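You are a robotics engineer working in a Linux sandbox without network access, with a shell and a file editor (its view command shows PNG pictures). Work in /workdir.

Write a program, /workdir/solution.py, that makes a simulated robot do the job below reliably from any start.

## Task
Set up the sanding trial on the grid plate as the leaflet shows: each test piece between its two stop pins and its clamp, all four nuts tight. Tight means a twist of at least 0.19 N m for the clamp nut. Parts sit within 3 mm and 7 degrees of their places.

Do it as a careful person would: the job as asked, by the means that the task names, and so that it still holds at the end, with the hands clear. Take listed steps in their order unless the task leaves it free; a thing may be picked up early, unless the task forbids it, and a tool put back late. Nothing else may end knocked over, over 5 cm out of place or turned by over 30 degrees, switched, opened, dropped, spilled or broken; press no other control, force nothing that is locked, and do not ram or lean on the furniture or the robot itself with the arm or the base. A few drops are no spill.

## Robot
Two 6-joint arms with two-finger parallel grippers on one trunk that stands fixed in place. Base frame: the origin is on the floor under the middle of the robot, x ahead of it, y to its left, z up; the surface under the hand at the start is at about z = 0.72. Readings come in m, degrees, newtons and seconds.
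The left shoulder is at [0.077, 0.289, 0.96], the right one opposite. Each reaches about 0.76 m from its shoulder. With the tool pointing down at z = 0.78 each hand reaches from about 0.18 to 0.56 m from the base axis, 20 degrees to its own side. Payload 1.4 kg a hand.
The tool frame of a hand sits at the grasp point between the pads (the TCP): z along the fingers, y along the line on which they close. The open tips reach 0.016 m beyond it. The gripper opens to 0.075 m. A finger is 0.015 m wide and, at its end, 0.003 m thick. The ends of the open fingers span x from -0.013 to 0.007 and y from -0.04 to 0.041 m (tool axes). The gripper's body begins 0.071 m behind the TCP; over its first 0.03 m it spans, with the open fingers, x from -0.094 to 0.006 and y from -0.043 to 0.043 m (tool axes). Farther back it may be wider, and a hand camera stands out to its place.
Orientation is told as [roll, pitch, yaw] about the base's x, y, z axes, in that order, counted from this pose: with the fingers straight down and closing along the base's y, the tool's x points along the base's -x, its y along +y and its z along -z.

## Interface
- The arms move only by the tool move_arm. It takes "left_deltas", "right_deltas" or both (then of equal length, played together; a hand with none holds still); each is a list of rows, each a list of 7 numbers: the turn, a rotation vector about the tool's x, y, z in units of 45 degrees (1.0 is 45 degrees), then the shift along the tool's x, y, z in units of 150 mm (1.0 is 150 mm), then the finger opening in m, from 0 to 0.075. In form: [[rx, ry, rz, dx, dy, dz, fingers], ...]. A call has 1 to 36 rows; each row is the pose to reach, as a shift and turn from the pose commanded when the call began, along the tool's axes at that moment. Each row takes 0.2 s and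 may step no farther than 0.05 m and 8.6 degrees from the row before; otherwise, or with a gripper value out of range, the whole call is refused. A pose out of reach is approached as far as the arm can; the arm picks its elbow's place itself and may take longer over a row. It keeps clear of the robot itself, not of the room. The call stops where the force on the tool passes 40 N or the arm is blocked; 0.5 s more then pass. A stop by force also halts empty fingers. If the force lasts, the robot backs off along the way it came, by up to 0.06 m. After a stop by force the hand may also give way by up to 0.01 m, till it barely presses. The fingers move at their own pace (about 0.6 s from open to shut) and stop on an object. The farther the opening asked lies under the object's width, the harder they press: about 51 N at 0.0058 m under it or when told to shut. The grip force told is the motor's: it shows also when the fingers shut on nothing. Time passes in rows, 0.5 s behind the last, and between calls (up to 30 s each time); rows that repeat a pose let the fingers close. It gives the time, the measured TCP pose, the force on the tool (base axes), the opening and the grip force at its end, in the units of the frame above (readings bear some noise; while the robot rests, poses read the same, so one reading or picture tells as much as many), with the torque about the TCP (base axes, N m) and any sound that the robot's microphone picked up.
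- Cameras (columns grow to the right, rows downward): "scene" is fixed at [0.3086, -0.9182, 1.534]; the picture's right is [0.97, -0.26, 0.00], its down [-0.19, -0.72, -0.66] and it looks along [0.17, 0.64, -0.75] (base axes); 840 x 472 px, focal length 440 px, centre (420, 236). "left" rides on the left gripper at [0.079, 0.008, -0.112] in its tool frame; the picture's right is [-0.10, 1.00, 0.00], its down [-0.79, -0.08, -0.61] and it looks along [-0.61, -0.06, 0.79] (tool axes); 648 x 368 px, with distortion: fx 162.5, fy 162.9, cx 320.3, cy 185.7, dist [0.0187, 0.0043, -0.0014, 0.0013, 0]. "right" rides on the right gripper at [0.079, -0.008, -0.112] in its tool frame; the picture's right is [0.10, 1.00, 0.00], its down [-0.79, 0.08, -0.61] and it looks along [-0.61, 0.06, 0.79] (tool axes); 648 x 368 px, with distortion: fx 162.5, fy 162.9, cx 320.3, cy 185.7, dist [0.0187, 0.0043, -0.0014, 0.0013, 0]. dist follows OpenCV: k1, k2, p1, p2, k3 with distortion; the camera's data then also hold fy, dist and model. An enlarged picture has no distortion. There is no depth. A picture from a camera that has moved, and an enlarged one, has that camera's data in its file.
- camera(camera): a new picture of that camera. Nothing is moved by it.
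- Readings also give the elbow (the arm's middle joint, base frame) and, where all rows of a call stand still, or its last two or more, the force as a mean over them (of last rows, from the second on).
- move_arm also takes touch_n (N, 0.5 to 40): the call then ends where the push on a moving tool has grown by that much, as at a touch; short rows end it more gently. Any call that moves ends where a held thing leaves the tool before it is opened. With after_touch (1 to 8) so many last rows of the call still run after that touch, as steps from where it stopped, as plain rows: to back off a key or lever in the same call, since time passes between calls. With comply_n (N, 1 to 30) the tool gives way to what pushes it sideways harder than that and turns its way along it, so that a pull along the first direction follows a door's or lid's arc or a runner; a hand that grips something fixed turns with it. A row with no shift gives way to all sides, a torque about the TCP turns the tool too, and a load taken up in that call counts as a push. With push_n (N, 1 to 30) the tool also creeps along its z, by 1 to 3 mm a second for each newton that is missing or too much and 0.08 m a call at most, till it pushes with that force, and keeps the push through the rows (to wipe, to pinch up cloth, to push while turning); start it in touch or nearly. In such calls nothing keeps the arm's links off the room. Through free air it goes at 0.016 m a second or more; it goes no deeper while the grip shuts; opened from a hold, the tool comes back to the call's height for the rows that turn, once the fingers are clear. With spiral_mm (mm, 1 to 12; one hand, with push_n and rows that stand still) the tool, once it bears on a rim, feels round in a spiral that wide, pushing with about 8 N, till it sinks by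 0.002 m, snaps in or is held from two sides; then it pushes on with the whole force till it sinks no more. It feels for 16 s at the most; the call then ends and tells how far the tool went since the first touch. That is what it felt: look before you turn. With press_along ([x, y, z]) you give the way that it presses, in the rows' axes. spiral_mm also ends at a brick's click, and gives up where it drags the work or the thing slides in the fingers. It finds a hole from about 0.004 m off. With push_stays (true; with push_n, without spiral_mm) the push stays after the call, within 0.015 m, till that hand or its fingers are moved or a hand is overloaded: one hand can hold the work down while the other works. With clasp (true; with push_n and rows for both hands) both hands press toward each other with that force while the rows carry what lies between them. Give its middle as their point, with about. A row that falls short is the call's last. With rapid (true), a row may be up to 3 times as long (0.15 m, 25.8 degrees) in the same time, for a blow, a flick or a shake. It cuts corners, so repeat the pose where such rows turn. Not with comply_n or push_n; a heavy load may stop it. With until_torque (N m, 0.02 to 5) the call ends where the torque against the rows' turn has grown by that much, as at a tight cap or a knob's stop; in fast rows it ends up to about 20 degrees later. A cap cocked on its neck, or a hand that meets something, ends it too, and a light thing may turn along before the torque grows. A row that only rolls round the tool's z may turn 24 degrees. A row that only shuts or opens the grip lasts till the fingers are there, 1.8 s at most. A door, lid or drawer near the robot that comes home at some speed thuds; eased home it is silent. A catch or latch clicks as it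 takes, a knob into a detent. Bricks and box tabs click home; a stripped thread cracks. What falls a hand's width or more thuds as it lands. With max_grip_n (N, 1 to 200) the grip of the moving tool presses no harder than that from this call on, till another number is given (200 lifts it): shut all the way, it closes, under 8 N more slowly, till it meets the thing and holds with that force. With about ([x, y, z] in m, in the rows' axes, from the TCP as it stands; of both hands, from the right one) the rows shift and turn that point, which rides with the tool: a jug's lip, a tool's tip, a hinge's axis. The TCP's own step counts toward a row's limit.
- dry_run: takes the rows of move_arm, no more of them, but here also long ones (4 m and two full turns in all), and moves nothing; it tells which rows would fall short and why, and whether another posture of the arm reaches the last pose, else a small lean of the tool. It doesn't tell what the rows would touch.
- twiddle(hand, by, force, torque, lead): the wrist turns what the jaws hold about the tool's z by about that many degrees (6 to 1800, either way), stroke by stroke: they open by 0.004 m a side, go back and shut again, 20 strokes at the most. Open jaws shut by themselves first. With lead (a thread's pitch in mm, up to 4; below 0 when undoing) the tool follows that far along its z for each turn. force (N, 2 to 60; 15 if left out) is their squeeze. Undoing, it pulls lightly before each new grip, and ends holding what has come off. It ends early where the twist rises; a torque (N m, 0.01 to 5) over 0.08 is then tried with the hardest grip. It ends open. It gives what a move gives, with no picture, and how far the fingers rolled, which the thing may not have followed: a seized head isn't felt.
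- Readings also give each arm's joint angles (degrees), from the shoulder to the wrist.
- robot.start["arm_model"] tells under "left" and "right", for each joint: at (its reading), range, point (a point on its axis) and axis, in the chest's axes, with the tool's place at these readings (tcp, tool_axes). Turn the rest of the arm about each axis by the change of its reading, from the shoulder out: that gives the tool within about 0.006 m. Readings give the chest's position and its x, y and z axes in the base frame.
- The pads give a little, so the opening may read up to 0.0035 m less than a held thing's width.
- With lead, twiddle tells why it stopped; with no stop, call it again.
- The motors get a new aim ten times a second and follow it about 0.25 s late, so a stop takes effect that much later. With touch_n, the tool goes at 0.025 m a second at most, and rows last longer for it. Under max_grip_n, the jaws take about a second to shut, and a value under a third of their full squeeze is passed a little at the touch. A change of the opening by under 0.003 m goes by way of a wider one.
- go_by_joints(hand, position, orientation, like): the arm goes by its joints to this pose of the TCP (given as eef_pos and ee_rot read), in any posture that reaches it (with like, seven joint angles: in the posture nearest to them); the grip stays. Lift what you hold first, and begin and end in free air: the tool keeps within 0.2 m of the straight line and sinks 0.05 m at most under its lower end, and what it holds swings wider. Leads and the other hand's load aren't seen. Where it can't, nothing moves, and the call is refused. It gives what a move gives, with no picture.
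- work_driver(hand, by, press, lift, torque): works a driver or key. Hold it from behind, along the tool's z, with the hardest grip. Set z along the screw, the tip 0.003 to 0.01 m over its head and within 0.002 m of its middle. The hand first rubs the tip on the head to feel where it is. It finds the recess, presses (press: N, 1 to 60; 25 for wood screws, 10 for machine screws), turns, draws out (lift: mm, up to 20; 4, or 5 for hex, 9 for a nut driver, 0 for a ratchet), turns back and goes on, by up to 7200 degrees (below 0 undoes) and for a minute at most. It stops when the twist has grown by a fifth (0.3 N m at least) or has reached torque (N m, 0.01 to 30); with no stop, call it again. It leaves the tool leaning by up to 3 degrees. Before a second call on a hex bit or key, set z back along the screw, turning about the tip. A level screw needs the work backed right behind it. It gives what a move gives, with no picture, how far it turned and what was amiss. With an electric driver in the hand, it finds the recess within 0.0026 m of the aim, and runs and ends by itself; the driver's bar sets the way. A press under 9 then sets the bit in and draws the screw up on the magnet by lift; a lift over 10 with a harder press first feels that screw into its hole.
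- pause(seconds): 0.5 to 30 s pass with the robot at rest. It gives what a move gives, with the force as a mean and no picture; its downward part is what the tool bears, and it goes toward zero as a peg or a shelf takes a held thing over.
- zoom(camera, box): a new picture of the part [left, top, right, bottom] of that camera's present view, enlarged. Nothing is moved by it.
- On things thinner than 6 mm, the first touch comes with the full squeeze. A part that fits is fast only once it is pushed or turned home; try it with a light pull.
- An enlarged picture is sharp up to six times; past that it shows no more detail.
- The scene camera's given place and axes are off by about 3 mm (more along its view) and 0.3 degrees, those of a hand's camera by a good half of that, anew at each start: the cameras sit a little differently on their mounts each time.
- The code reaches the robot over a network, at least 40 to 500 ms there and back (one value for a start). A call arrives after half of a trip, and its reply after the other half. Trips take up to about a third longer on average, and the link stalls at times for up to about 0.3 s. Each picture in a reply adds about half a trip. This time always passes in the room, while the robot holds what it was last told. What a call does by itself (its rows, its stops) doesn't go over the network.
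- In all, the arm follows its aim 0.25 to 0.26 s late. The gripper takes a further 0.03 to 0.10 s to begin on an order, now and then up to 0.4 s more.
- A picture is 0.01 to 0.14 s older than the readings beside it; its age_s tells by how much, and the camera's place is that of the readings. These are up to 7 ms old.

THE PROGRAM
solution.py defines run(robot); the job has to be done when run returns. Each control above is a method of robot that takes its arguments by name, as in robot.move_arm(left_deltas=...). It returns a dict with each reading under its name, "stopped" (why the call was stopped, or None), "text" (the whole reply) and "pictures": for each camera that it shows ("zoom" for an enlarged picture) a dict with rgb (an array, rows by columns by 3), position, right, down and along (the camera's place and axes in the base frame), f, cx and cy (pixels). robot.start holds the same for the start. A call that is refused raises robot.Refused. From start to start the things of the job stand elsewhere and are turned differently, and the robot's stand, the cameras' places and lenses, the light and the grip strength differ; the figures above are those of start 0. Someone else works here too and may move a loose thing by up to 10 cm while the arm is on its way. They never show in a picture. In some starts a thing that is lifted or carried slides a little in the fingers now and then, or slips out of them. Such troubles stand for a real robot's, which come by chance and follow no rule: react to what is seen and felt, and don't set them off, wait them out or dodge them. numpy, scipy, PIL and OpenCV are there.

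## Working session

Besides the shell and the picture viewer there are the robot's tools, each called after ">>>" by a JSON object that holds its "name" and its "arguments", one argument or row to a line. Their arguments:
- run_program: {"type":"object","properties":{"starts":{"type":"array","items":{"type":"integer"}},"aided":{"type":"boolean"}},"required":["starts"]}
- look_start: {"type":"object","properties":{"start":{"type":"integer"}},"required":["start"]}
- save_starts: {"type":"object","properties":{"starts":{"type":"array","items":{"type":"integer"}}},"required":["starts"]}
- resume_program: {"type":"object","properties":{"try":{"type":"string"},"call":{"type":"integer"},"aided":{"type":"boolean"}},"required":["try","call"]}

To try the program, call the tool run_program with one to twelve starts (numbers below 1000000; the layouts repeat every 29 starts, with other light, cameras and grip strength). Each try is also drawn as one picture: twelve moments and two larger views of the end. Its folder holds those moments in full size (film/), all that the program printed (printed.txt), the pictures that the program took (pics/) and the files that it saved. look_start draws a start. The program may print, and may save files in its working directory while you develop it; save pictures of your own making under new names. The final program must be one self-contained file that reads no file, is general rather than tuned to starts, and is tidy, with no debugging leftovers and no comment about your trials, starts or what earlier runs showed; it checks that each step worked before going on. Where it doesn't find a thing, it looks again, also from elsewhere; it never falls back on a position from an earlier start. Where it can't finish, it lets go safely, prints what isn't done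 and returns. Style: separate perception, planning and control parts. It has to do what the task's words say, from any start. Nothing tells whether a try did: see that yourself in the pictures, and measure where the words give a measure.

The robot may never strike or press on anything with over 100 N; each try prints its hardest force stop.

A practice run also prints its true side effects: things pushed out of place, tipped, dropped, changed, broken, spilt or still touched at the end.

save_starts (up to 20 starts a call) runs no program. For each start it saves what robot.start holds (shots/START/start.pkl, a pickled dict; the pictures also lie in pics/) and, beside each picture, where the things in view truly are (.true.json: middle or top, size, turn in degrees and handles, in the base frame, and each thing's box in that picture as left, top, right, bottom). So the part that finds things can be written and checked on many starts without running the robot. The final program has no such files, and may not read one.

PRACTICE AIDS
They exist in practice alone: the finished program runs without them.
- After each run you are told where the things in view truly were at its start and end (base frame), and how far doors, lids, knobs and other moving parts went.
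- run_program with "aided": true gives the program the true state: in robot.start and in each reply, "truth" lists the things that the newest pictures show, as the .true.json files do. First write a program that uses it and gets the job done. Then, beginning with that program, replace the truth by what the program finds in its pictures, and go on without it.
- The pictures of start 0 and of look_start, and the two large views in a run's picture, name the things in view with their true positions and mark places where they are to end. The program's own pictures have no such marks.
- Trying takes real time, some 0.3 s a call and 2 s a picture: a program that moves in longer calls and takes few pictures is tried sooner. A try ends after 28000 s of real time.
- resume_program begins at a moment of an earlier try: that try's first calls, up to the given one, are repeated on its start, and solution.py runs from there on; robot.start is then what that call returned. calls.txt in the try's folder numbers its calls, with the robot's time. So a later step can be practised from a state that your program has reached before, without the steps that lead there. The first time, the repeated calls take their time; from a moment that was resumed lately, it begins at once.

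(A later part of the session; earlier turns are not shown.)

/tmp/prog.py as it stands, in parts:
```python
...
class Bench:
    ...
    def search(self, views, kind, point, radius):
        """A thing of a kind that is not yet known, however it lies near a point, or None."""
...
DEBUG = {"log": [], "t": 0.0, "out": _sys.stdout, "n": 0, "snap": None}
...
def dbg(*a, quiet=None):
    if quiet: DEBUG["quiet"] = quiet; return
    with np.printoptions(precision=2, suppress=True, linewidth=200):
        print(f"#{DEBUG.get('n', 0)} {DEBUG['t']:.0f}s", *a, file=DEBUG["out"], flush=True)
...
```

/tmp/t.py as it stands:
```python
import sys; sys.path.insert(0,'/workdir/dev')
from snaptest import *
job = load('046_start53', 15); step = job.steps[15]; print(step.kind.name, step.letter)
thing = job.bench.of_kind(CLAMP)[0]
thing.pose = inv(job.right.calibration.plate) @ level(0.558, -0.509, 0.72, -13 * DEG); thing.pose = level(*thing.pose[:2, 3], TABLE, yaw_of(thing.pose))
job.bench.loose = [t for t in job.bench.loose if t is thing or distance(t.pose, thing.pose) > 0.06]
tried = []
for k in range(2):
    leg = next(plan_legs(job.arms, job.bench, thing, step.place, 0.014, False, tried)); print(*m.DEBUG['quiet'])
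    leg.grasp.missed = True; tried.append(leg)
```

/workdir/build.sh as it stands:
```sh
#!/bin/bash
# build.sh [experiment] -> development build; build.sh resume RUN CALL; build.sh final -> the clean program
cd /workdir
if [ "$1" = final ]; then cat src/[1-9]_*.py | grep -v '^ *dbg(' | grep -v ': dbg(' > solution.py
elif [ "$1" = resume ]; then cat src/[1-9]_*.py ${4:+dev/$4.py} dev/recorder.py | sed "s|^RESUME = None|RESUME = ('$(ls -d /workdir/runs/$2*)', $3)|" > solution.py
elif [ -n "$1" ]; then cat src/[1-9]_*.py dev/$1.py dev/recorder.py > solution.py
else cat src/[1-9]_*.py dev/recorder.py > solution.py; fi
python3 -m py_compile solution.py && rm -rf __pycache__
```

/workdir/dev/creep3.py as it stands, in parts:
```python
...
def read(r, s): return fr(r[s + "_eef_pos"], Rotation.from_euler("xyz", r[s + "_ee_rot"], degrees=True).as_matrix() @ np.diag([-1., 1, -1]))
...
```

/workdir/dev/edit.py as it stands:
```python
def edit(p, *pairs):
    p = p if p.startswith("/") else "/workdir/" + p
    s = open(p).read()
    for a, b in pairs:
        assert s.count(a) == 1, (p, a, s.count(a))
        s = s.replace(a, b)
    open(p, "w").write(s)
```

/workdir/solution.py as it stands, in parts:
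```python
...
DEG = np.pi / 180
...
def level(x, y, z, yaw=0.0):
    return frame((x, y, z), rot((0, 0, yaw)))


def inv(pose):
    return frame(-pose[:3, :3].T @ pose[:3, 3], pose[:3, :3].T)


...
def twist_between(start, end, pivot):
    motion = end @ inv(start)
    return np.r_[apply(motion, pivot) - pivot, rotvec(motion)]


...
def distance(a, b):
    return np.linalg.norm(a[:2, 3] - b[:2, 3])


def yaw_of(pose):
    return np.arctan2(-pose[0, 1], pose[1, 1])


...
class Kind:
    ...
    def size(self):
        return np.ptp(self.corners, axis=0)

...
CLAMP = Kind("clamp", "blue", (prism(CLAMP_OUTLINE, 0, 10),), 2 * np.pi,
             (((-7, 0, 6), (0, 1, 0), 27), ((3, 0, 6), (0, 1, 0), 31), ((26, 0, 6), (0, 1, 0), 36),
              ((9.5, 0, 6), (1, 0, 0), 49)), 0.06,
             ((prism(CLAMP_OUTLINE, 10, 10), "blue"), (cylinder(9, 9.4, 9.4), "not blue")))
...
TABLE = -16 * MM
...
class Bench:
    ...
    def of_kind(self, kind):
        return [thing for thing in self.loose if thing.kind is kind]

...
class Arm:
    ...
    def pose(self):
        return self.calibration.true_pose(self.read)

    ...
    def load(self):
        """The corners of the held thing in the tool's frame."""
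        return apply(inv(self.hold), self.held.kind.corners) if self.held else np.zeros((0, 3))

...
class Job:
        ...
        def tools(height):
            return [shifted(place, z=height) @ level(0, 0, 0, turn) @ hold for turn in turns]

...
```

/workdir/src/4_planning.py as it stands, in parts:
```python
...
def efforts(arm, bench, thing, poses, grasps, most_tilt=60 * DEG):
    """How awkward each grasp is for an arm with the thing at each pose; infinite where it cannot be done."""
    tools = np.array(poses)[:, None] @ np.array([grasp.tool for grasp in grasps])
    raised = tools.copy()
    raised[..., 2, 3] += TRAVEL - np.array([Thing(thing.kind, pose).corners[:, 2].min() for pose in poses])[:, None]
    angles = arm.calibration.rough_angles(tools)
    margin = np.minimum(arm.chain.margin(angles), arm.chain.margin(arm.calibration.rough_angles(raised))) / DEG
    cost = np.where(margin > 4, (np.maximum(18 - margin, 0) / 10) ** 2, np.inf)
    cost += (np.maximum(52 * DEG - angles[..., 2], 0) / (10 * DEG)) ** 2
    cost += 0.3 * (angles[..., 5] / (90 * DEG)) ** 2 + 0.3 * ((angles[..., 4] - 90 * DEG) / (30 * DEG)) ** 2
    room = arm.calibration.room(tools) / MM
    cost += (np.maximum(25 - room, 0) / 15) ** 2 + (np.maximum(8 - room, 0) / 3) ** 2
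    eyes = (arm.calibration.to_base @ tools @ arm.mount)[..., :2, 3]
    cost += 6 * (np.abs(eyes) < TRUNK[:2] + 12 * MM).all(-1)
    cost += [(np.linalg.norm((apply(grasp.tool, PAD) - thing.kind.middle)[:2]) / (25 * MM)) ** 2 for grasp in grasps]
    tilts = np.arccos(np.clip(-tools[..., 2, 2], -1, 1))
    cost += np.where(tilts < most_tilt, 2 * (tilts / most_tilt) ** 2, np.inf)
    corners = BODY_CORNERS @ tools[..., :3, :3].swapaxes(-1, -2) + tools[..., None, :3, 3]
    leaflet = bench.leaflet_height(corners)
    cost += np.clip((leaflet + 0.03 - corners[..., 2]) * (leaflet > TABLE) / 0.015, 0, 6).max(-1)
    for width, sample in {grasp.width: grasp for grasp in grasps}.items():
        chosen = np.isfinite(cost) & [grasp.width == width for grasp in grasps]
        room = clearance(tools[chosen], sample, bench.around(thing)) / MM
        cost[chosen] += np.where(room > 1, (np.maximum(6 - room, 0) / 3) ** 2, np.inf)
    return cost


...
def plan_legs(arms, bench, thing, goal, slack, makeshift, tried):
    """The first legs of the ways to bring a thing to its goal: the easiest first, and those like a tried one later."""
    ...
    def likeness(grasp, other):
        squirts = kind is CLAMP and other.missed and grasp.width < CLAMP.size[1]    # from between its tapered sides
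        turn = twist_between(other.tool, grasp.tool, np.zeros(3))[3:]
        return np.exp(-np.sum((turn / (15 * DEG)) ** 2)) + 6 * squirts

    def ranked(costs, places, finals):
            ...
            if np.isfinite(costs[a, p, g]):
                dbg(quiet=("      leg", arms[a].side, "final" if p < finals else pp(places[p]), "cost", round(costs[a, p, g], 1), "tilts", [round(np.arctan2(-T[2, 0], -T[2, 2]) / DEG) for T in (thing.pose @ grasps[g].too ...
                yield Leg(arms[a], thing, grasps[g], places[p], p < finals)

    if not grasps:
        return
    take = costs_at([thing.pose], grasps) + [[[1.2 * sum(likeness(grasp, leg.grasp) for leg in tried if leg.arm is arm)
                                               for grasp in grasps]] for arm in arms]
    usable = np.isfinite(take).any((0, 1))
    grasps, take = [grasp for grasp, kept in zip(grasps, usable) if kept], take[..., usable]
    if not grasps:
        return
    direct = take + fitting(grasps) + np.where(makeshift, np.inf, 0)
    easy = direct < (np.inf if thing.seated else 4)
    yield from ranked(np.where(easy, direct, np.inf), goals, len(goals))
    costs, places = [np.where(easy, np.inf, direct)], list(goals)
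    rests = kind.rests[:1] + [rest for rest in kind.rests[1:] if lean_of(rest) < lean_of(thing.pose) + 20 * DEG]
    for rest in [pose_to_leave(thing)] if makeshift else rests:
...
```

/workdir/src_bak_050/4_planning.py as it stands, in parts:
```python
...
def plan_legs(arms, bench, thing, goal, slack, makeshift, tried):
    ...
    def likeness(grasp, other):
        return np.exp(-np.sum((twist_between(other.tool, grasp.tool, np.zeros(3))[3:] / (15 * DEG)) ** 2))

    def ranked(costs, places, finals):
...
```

```bash
cd /workdir; python3 - <<'EOF'
import sys; sys.path.insert(0,'dev')
from edit import edit
edit('src/4_planning.py',
("""        squirts = kind is CLAMP and other.missed and grasp.width < CLAMP.size[1]    # from between its tapered sides
        turn = twist_between(other.tool, grasp.tool, np.zeros(3))[3:]
        return np.exp(-np.sum((turn / (15 * DEG)) ** 2)) + 6 * squirts
""", """        return np.exp(-np.sum((twist_between(other.tool, grasp.tool, np.zeros(3))[3:] / (15 * DEG)) ** 2))
"""),
("""    usable = np.isfinite(take).any((0, 1))
    grasps, take =""", """    if kind is CLAMP and tried and tried[-1].grasp.missed:      # it may squirt out from between its tapered sides
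        take += [7 * (grasp.width < CLAMP.size[1]) for grasp in grasps]
    usable = np.isfinite(take).any((0, 1))
    grasps, take ="""))
EOF
sed -i 's/for k in range(2):/for k in range(3):/; s/leg.grasp.missed = True;/leg.grasp.missed = k == 0;/' /tmp/t.py
timeout 60 python3 /tmp/t.py; ./build.sh final; awk 'length>120 {print FILENAME": "FNR": "length}' solution.py; grep -n "dbg\|DEBUG\|_tb\|pp(\|tw(\|open(" solution.py; cp solution.py dev/solution_051.py
```

```text
clamp D
      leg right final cost 1.6 tilts [20, 20] yaws -13 0 width 31 45
      leg right [  11.2 -240.   -16.     0.     0.     0. ] cost 5.8 tilts [30, 30] yaws -13 0 width 36 50
      leg right final cost 3.6 tilts [20, 20] yaws -13 0 width 31 45
```

>>> {"name": "run_program", "arguments": {
  "starts": [229,205,206]
}}

```text
start 229: the program ran to its end; ended at 975 s after 717 calls; force stops 0; side effects: none; picture: runs/051_start229/film.png
truly, at the start (base frame, m): beech test piece middle [0.35, 0.088, 0.734], turned -66.0 degrees; stop pin middle [0.663, -0.337, 0.743], turned -102.0 degrees; stop pin middle [0.654, -0.376, 0.743], turned -102.0 degrees; side clamp middle [0.316, -0.348, 0.725], turned -73.0 degrees; primed test piece middle [0.354, 0.215, 0.734], turned 87.0 degrees; stop pin middle [0.645, -0.415, 0.743], turned -102.0 degrees; stop pin middle [0.637, -0.454, 0.743], turned -102.0 degrees; side clamp middle [0.352, -0.436, 0.725], turned -99.0 degrees; brass test piece middle [0.515, 0.101, 0.734], turned -75.0 degrees; stop pin middle [0.702, -0.346, 0.743], turned -102.0 degrees; stop pin middle [0.693, -0.385, 0.743], turned -102.0 degrees; side clamp middle [0.431, -0.413, 0.725], turned -56.0 degrees; lacquered test piece middle [0.474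, 0.261, 0.734], turned -158.0 degrees; stop pin middle [0.685, -0.424, 0.743], turned -102.0 degrees; stop pin middle [0.676, -0.463, 0.743], turned -102.0 degrees; side clamp middle [0.557, -0.51, 0.725], turned -103.0 degrees
truly, at the end (base frame, m): beech test piece middle [0.49, -0.005, 0.75], turned -90.0 degrees; side clamp middle [0.398, -0.006, 0.741], turned -91.0 degrees; primed test piece middle [0.474, -0.103, 0.75], turned 90.0 degrees; stop pin middle [0.53, -0.118, 0.738], turned -75.0 degrees; side clamp middle [0.398, -0.103, 0.741], turned -91.0 degrees; brass test piece middle [0.442, -0.198, 0.75], turned -90.0 degrees; stop pin middle [0.466, -0.214, 0.738], turned -75.0 degrees; side clamp middle [0.398, -0.198, 0.741], turned -91.0 degrees; lacquered test piece middle [0.458, -0.294, 0.75], turned 90.0 degrees; stop pin middle [0.498, -0.278, 0.738], turned -90.0 degrees; side clamp middle [0.935, -0.716, 0.725], turned -121.0 degrees; clamp nut middle [0.413, -0.609, 0.728], turned 96.0 degrees; clamp nut middle [0.498, -0.503, 0.728], turned -108.0 degrees; clamp nut middle [0.363, -0.556, 0.728], turned -76.0 degrees; clamp nut middle [0.541, -0.591, 0.728], turned -104.0 degrees
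Stopped: no loose clamp was found
Not done: clamp at D
Not done: nut at A
Not done: nut at B
Not done: nut at C
Not done: nut at D

start 205: the program ran to its end; ended at 1722 s after 1065 calls; force stops 0; side effects: none; picture: runs/051_start205/film.png
truly, at the start (base frame, m): beech test piece middle [0.343, 0.046, 0.734], turned -92.0 degrees; stop pin middle [0.604, -0.483, 0.743], turned -80.0 degrees; stop pin middle [0.61, -0.522, 0.743], turned -80.0 degrees; side clamp middle [0.296, -0.439, 0.725], turned -88.0 degrees; primed test piece middle [0.345, 0.147, 0.734], turned -88.0 degrees; stop pin middle [0.617, -0.562, 0.743], turned -80.0 degrees; stop pin middle [0.624, -0.601, 0.743], turned -80.0 degrees; side clamp middle [0.335, -0.507, 0.725], turned -107.0 degrees; brass test piece middle [0.584, 0.075, 0.734], turned 30.0 degrees; stop pin middle [0.643, -0.476, 0.743], turned -80.0 degrees; stop pin middle [0.65, -0.515, 0.743], turned -80.0 degrees; side clamp middle [0.456, -0.431, 0.725], turned -95.0 degrees; lacquered test piece middle [0.456, 0.168, 0.734], turned -89.0 degrees; stop pin middle [0.656, -0.555, 0.743], turned -80.0 degrees; stop pin middle [0.663, -0.594, 0.743], turned -80.0 degrees; side clamp middle [0.504, -0.547, 0.725], turned -89.0 degrees
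truly, at the end (base frame, m): beech test piece middle [0.489, -0.056, 0.75], turned -90.0 degrees; stop pin middle [0.562, -0.072, 0.738], turned -45.0 degrees; stop pin middle [0.53, -0.136, 0.738], turned -45.0 degrees; side clamp middle [0.398, -0.056, 0.741], turned -91.0 degrees; primed test piece middle [0.474, -0.151, 0.75], turned -90.0 degrees; stop pin middle [0.466, -0.232, 0.738], turned -45.0 degrees; stop pin middle [0.466, -0.264, 0.738], turned -51.0 degrees; side clamp middle [0.397, -0.153, 0.741], turned -91.0 degrees; brass test piece middle [0.441, -0.25, 0.75], turned 90.0 degrees; stop pin middle [0.53, -0.168, 0.738], turned -45.0 degrees; stop pin middle [0.562, -0.04, 0.738], turned -30.0 degrees; side clamp middle [0.397, -0.248, 0.741], turned -91.0 degrees; lacquered test piece middle [0.458, -0.344, 0.75], turned -90.0 degrees; stop pin middle [0.498, -0.328, 0.738], turned -58.0 degrees; stop pin middle [0.498, -0.36, 0.738], turned -60.0 degrees; side clamp middle [0.398, -0.344, 0.741], turned -91.0 degrees
The nut at A is tightened to 0.41 N m
The nut at B is tightened to 0.46 N m
The nut at C is tightened to 0.52 N m
The nut at D is tightened to 0.36 N m

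start 206: the program ran to its end; ended at 2187 s after 1271 calls; force stops 1, the hardest at 41 N; side effects: none; picture: runs/051_start206/film.png
truly, at the start (base frame, m): beech test piece middle [0.412, 0.038, 0.734], turned -85.0 degrees; stop pin middle [0.623, -0.484, 0.743], turned -110.0 degrees; stop pin middle [0.609, -0.522, 0.743], turned -110.0 degrees; side clamp middle [0.328, -0.453, 0.725], turned -67.0 degrees; primed test piece middle [0.367, 0.153, 0.734], turned -102.0 degrees; stop pin middle [0.595, -0.559, 0.743], turned -110.0 degrees; stop pin middle [0.581, -0.597, 0.743], turned -110.0 degrees; side clamp middle [0.302, -0.52, 0.725], turned -103.0 degrees; brass test piece middle [0.645, -0.063, 0.734], turned -25.0 degrees; stop pin middle [0.66, -0.498, 0.743], turned -110.0 degrees; stop pin middle [0.646, -0.535, 0.743], turned -110.0 degrees; side clamp middle [0.488, -0.509, 0.725], turned 175.0 degrees; lacquered test piece middle [0.542, 0.137, 0.734], turned 142.0 degrees; stop pin middle [0.632, -0.573, 0.743], turned -110.0 degrees; stop pin middle [0.619, -0.61, 0.743], turned -110.0 degrees; side clamp middle [0.407, -0.513, 0.725], turned -95.0 degrees
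truly, at the end (base frame, m): beech test piece middle [0.49, -0.056, 0.75], turned -90.0 degrees; stop pin middle [0.562, -0.072, 0.738], turned -60.0 degrees; stop pin middle [0.562, -0.04, 0.738], turned -61.0 degrees; side clamp middle [0.398, -0.057, 0.741], turned -91.0 degrees; primed test piece middle [0.474, -0.153, 0.75], turned -90.0 degrees; stop pin middle [0.498, -0.36, 0.738], turned 30.0 degrees; stop pin middle [0.53, -0.136, 0.738], turned -58.0 degrees; side clamp middle [0.397, -0.152, 0.741], turned -91.0 degrees; brass test piece middle [0.442, -0.247, 0.75], turned -90.0 degrees; stop pin middle [0.53, -0.168, 0.738], turned -74.0 degrees; stop pin middle [0.466, -0.232, 0.738], turned -74.0 degrees; side clamp middle [0.398, -0.345, 0.741], turned -91.0 degrees; lacquered test piece middle [0.458, -0.344, 0.75], turned 90.0 degrees; stop pin middle [0.466, -0.264, 0.738], turned -89.0 degrees; stop pin middle [0.498, -0.329, 0.738], turned -74.0 degrees; side clamp middle [0.397, -0.248, 0.741], turned -91.0 degrees
The nut at A is tightened to 0.34 N m
The nut at B is tightened to 0.35 N m
The nut at C is tightened to 0.40 N m
The nut at D is tightened to 0.38 N m
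```

```bash
cd /workdir; sed -i '/^sheet(/d' /tmp/sheet.py; echo "sheet('051_start229', 715, 900, 'a', cols=5, w=380, most=35)" >> /tmp/sheet.py; python3 /tmp/sheet.py; ls runs/*start26 -d; tail -3 runs/041_start26/printed.txt; awk '$2>715 && $2<790' runs/051_start229/calls.txt | tr '\n' ';' | sed 's/ s / /g' | cut -c1-1300
```

```text
294 294
runs/041_start26
The nut at B is tightened to 0.44 N m
The nut at C is tightened to 0.37 N m
The nut at D is tightened to 0.41 N m
568 715.7 move_arm;569 716.8 move_arm;570 718.2 move_arm;571 720.1 move_arm;572 720.4 camera;573 720.8 zoom;574 721.3 dry_run;575 721.8 dry_run;576 725.2 move_arm;577 725.4 camera;578 726.2 zoom;579 727.9 move_arm;580 728.2 zoom;581 729.9 move_arm;582 731.1 pause;583 732.2 move_arm;584 732.5 zoom;585 734.0 move_arm;586 735.5 move_arm;587 737.9 move_arm;588 739.5 move_arm;589 739.7 camera;590 743.1 move_arm;591 743.3 camera;592 748.7 move_arm;593 749.0 camera;594 756.4 move_arm;595 756.6 camera;596 760.4 move_arm;597 761.6 pause;598 761.8 camera;599 767.3 move_arm;600 767.5 camera;601 772.8 dry_run;602 773.1 dry_run;603 775.9 move_arm;604 777.1 pause;605 777.4 camera;606 777.9 zoom;607 779.9 move_arm;608 781.2 pause;609 781.4 zoom;610 783.1 move_arm;611 783.3 zoom;612 786.1 move_arm;613 787.6 move_arm;614 788.9 pause;615 789.1 camera;
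```

View /workdir/pics/a.png

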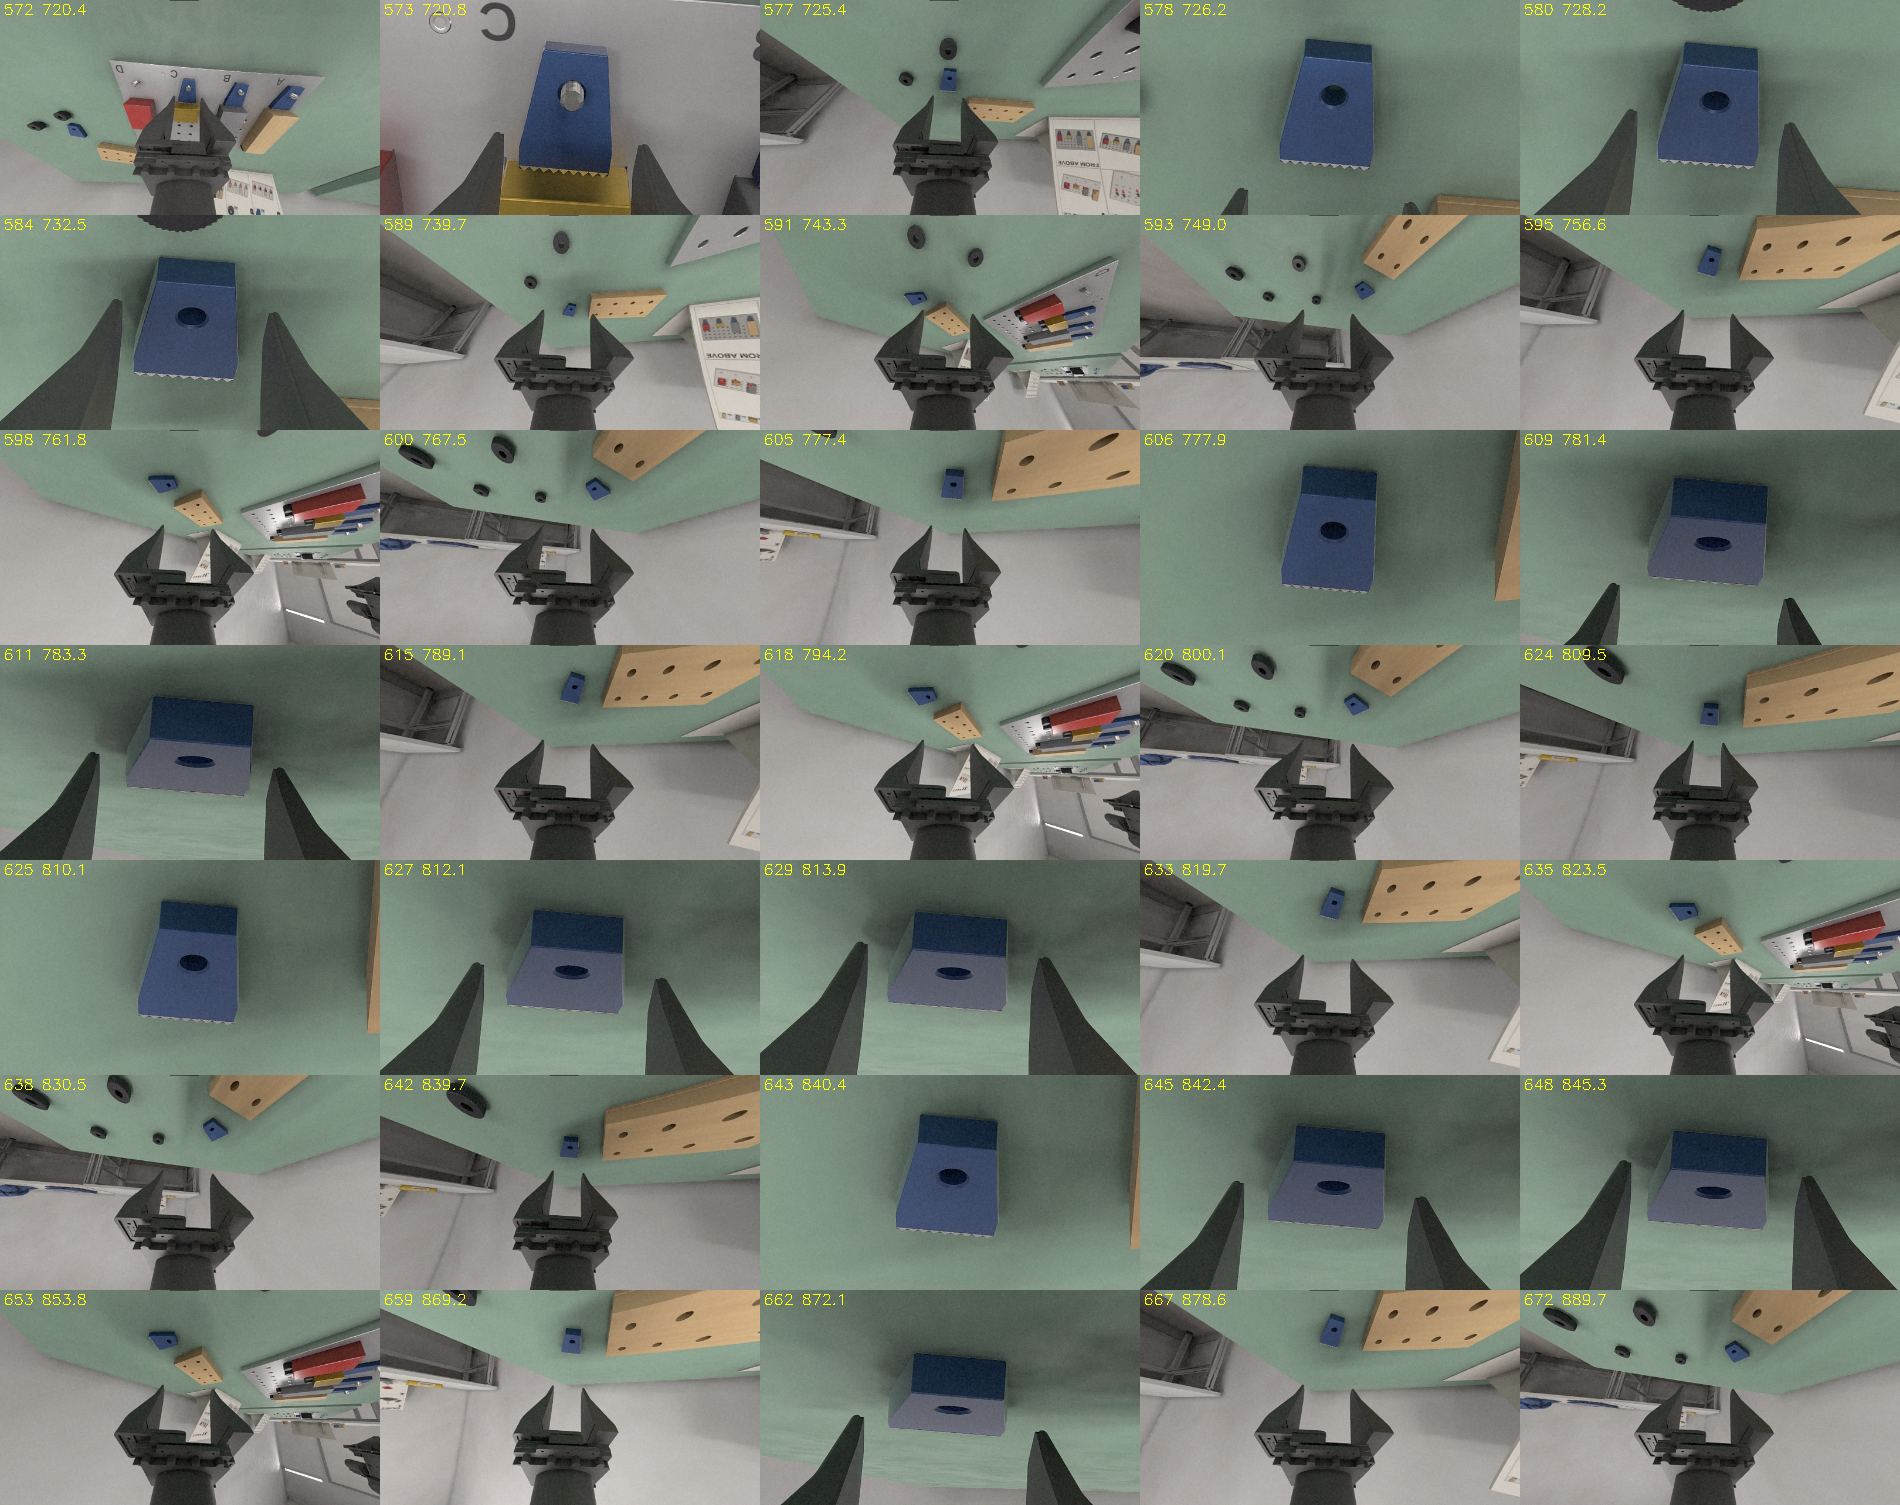

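```bash
cd /workdir; cat > /tmp/s.py <<'EOF'
import glob, re, collections
c = collections.defaultdict(lambda: [0, 0])
for f in sorted(glob.glob('/workdir/runs/0[234]*/dbg.txt')):
    step = leg = None
    for l in open(f):
        if ' STEP ' in l: step = l.split('STEP')[1].split()[0]
        m = re.search(r'tilts \[(-?\d+), (-?\d+)\] yaws (-?\d+) (-?\d+) width (\d+)', l)
        if m: leg = (int(m[1]), int(m[5]), int(m[4]) if 'final' in l else None)
        m = re.search(r'closed ([\d.]+)', l)
        if m and step == 'clamp' and leg and leg[1] in (27, 31, 36):
            key = (leg[1], round(leg[0] / 10) * 10, 'relay' if leg[2] is None else 'fwd' if abs(leg[2]) < 90 else 'back')
            c[key][0] += 1; c[key][1] += float(m[1]) < 0.02; leg = None
for k in sorted(c): print(k, c[k])
EOF
python3 /tmp/s.py
```

```text
(27, -10, 'fwd') [36, 0]
(27, 10, 'fwd') [1, 0]
(27, 20, 'fwd') [1, 0]
(31, -30, 'relay') [14, 0]
(31, -20, 'fwd') [11, 0]
(31, -20, 'relay') [5, 3]
(31, -10, 'fwd') [4, 0]
(31, -10, 'relay') [2, 0]
(31, 0, 'fwd') [175, 0]
(31, 10, 'fwd') [12, 0]
(36, -30, 'relay') [2, 0]
(36, -20, 'relay') [2, 0]
(36, 20, 'relay') [1, 0]
```

```bash
cd /workdir; cat > /tmp/t.py <<'EOF'
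import sys; sys.path.insert(0,'/workdir/dev')
from snaptest import *
def show(tag, job, thing, step):
    leg = next(plan_legs(job.arms, job.bench, thing, step.place, 0.014, False, []), None)
    print(tag, 'yaw', round(yaw_of(thing.pose) / DEG), 'toward wide', round(np.arcsin(leg.grasp.tool[0, 2]) / DEG), *m.DEBUG['quiet'][1:], flush=True)
job = load('046_start53', 15); step = job.steps[15]
thing = job.bench.of_kind(CLAMP)[0]
thing.pose = inv(job.right.calibration.plate) @ level(0.558, -0.509, 0.72, -13 * DEG); thing.pose = level(*thing.pose[:2, 3], TABLE, yaw_of(thing.pose))
job.bench.loose = [t for t in job.bench.loose if t is thing or distance(t.pose, thing.pose) > 0.06]
show('26', job, thing, step)
for run in ('046_start54', '046_start52', '047_start48'):
    job = load(run, 12)
    for thing in job.bench.of_kind(CLAMP):
        if abs(yaw_of(thing.pose)) > 80 * DEG: show(run, job, thing, job.steps[12])
EOF
cp -r src src_bak_051; (OMP_NUM_THREADS=1 timeout 60 python3 /tmp/t.py > /tmp/before.txt 2>&1 &); sleep 2
python3 - <<'EOF'
import sys; sys.path.insert(0,'dev')
from edit import edit
edit('src/4_planning.py',
("""    tilts = np.arccos(np.clip(-tools[..., 2, 2], -1, 1))
""", """    if thing.kind is CLAMP:     # it squirts out from between its tapered sides if the fingers point to its wide end
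        cost += [5 * (grasp.width < CLAMP.size[1] and grasp.tool[0, 2] > np.sin(12 * DEG)) for grasp in grasps]
    tilts = np.arccos(np.clip(-tools[..., 2, 2], -1, 1))
"""),
("""      # it may squirt out from between its tapered sides
""", """      # then its parallel sides are the safer hold
"""))
EOF
OMP_NUM_THREADS=1 timeout 60 python3 /tmp/t.py; echo BEFORE; cat /tmp/before.txt; ./build.sh final; awk 'length>120 {print FILENAME": "FNR": "length}' solution.py; grep -n "dbg\|DEBUG\|_tb\|pp(\|tw(\|open(" solution.py; cp solution.py dev/solution_052.py
```

```text
26 yaw -13 toward wide 30 right [  11.2 -240.   -16.     0.     0.     0. ] cost 5.1 tilts [30, 30] yaws -13 0 width 36 50
046_start54 yaw -172 toward wide 0 right [ -40.  -311.1  -16.    -0.    -0.   -90. ] cost 5.2 tilts [0, 0] yaws -82 0 width 49 63
046_start52 yaw -98 toward wide 0 right final cost 0.2 tilts [0, 0] yaws -98 0 width 31 45
047_start48 yaw -120 toward wide 0 right final cost 0.4 tilts [0, 0] yaws -120 0 width 31 45
BEFORE
26 yaw -13 toward wide 20 right final cost 1.6 tilts [20, 20] yaws -13 0 width 31 45
046_start54 yaw -172 toward wide 0 right [ -40.  -311.1  -16.    -0.    -0.   -90. ] cost 5.2 tilts [0, 0] yaws -82 0 width 49 63
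046_start52 yaw -98 toward wide 0 right final cost 0.2 tilts [0, 0] yaws -98 0 width 31 45
047_start48 yaw -120 toward wide 0 right final cost 0.4 tilts [0, 0] yaws -120 0 width 31 45
```

>>> {"name": "run_program", "arguments": {
  "starts": [258]
}}

```text
start 258: the program ran to its end; ended at 1649 s after 1123 calls; force stops 0; side effects: none; picture: runs/052_start258/film.png
truly, at the start (base frame, m): beech test piece middle [0.35, 0.088, 0.734], turned -66.0 degrees; stop pin middle [0.663, -0.337, 0.743], turned -102.0 degrees; stop pin middle [0.654, -0.376, 0.743], turned -102.0 degrees; side clamp middle [0.316, -0.348, 0.725], turned -73.0 degrees; primed test piece middle [0.354, 0.215, 0.734], turned 87.0 degrees; stop pin middle [0.645, -0.415, 0.743], turned -102.0 degrees; stop pin middle [0.637, -0.454, 0.743], turned -102.0 degrees; side clamp middle [0.352, -0.436, 0.725], turned -99.0 degrees; brass test piece middle [0.515, 0.101, 0.734], turned -75.0 degrees; stop pin middle [0.702, -0.346, 0.743], turned -102.0 degrees; stop pin middle [0.693, -0.385, 0.743], turned -102.0 degrees; side clamp middle [0.431, -0.413, 0.725], turned -56.0 degrees; lacquered test piece middle [0.474, 0.261, 0.734], turned -158.0 degrees; stop pin middle [0.685, -0.424, 0.743], turned -102.0 degrees; stop pin middle [0.676, -0.463, 0.743], turned -102.0 degrees; side clamp middle [0.557, -0.51, 0.725], turned -103.0 degrees
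truly, at the end (base frame, m): beech test piece middle [0.49, -0.006, 0.75], turned -90.0 degrees; side clamp middle [0.398, -0.006, 0.741], turned -91.0 degrees; primed test piece middle [0.474, -0.102, 0.75], turned 90.0 degrees; stop pin middle [0.53, -0.118, 0.738], turned -75.0 degrees; side clamp middle [0.398, -0.103, 0.741], turned -91.0 degrees; brass test piece middle [0.441, -0.198, 0.75], turned -90.0 degrees; stop pin middle [0.466, -0.182, 0.738], turned -89.0 degrees; stop pin middle [0.466, -0.214, 0.738], turned -75.0 degrees; side clamp middle [0.397, -0.199, 0.741], turned -91.0 degrees; lacquered test piece middle [0.458, -0.294, 0.75], turned 90.0 degrees; stop pin middle [0.498, -0.278, 0.738], turned -90.0 degrees; stop pin middle [0.498, -0.31, 0.738], turned -90.0 degrees; side clamp middle [0.397, -0.294, 0.741], turned -90.0 degrees; clamp nut middle [0.388, -0.198, 0.754], turned -93.0 degrees; clamp nut middle [0.388, -0.102, 0.754], turned 88.0 degrees; clamp nut middle [0.388, -0.006, 0.754], turned 96.0 degrees
The nut at A is tightened to 0.38 N m
The nut at B is tightened to 0.45 N m
The nut at C is tightened to 0.34 N m
The nut at D is tightened to 0.46 N m
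```

```bash
cd /workdir; cmp solution.py dev/solution_052.py && echo same; python -c "import ast;ast.parse(open('solution.py').read());print('ok')"; wc -l solution.py
```

```text
same
ok
2223 solution.py
```

>>> {"name": "run_program", "arguments": {
  "starts": [207],
  "aided": false
}}

```text
start 207: the program ran to its end; ended at 1811 s after 1047 calls; force stops 0; side effects: none; picture: runs/053_start207/film.png
truly, at the start (base frame, m): beech test piece middle [0.342, -0.045, 0.734], turned -86.0 degrees; stop pin middle [0.528, -0.591, 0.743], turned -92.0 degrees; stop pin middle [0.527, -0.631, 0.743], turned -92.0 degrees; side clamp middle [0.288, -0.537, 0.725], turned -177.0 degrees; primed test piece middle [0.296, 0.097, 0.734], turned -48.0 degrees; stop pin middle [0.525, -0.671, 0.743], turned -92.0 degrees; stop pin middle [0.524, -0.711, 0.743], turned -92.0 degrees; side clamp middle [0.287, -0.653, 0.725], turned -80.0 degrees; brass test piece middle [0.652, -0.071, 0.734], turned -75.0 degrees; stop pin middle [0.568, -0.593, 0.743], turned -92.0 degrees; stop pin middle [0.567, -0.633, 0.743], turned -92.0 degrees; side clamp middle [0.387, -0.554, 0.725], turned -83.0 degrees; lacquered test piece middle [0.528, 0.037, 0.734], turned -153.0 degrees; stop pin middle [0.565, -0.673, 0.743], turned -92.0 degrees; stop pin middle [0.564, -0.713, 0.743], turned -92.0 degrees; side clamp middle [0.368, -0.661, 0.725], turned -76.0 degrees
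truly, at the end (base frame, m): beech test piece middle [0.44, -0.155, 0.75], turned -90.0 degrees; stop pin middle [0.512, -0.14, 0.738], turned -45.0 degrees; stop pin middle [0.512, -0.172, 0.738], turned -45.0 degrees; side clamp middle [0.347, -0.156, 0.741], turned -91.0 degrees; primed test piece middle [0.424, -0.252, 0.75], turned -90.0 degrees; stop pin middle [0.48, -0.268, 0.738], turned -45.0 degrees; stop pin middle [0.416, -0.364, 0.738], turned -45.0 degrees; side clamp middle [0.347, -0.348, 0.741], turned -91.0 degrees; brass test piece middle [0.392, -0.348, 0.75], turned -90.0 degrees; stop pin middle [0.48, -0.236, 0.738], turned -58.0 degrees; stop pin middle [0.416, -0.332, 0.738], turned -59.0 degrees; side clamp middle [0.347, -0.253, 0.741], turned -91.0 degrees; lacquered test piece middle [0.408, -0.443, 0.75], turned 90.0 degrees; stop pin middle [0.448, -0.428, 0.738], turned -75.0 degrees; stop pin middle [0.448, -0.46, 0.738], turned -44.0 degrees; side clamp middle [0.347, -0.444, 0.741], turned -91.0 degrees
The nut at A is tightened to 0.34 N m
The nut at B is tightened to 0.34 N m
The nut at C is tightened to 0.41 N m
The nut at D is tightened to 0.38 N m
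```

View /workdir/runs/053_start207/film.png

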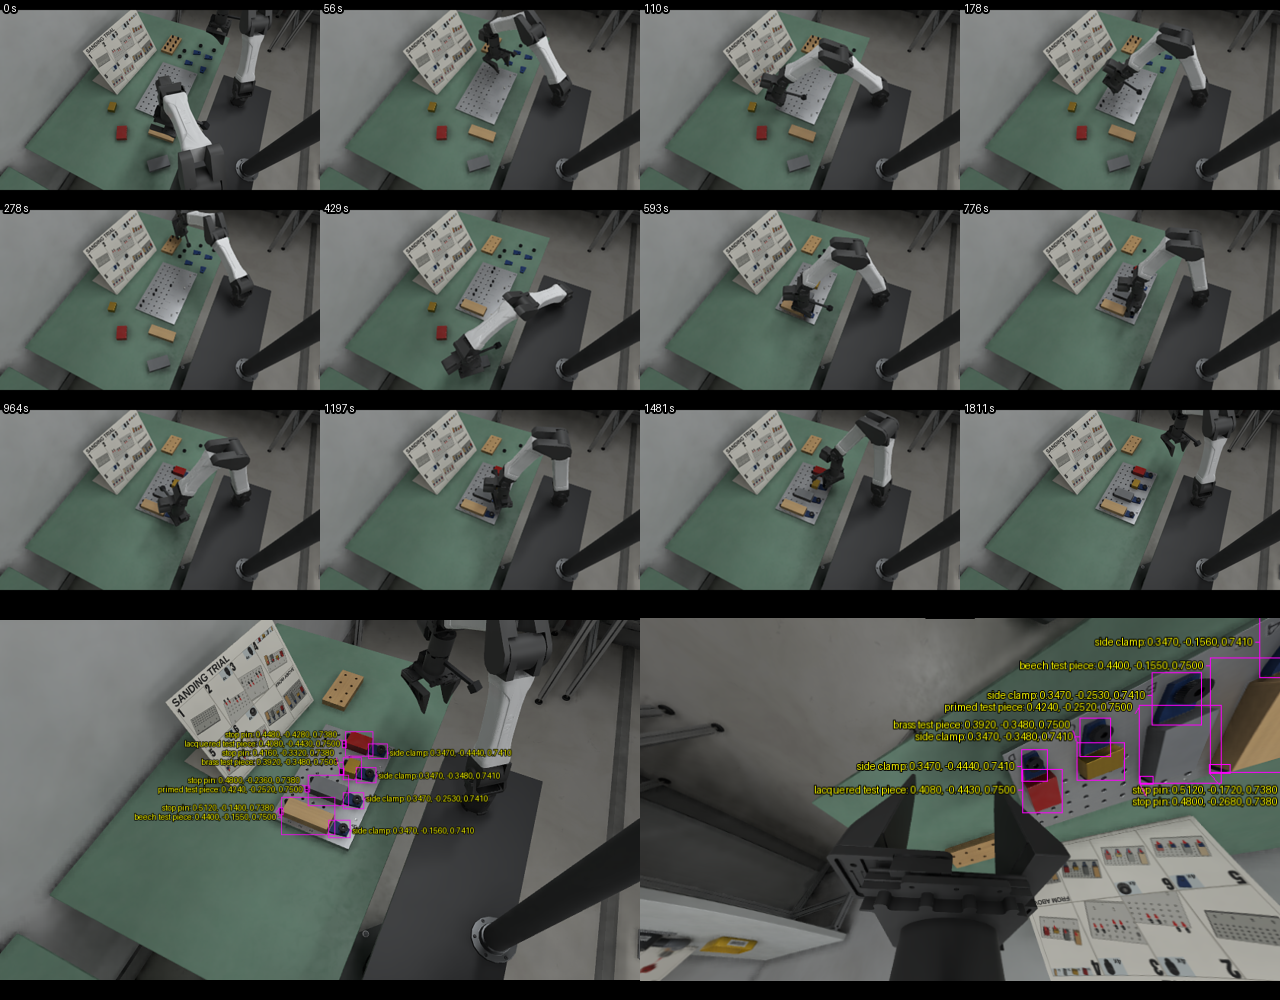

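```bash
cd /workdir; tail -n 25 runs/053_start207/printed.txt | cut -c1-200; cmp solution.py dev/solution_052.py && echo same
```

```text
The nut at A is tightened to 0.34 N m
The nut at B is tightened to 0.34 N m
The nut at C is tightened to 0.41 N m
The nut at D is tightened to 0.38 N m
same
```

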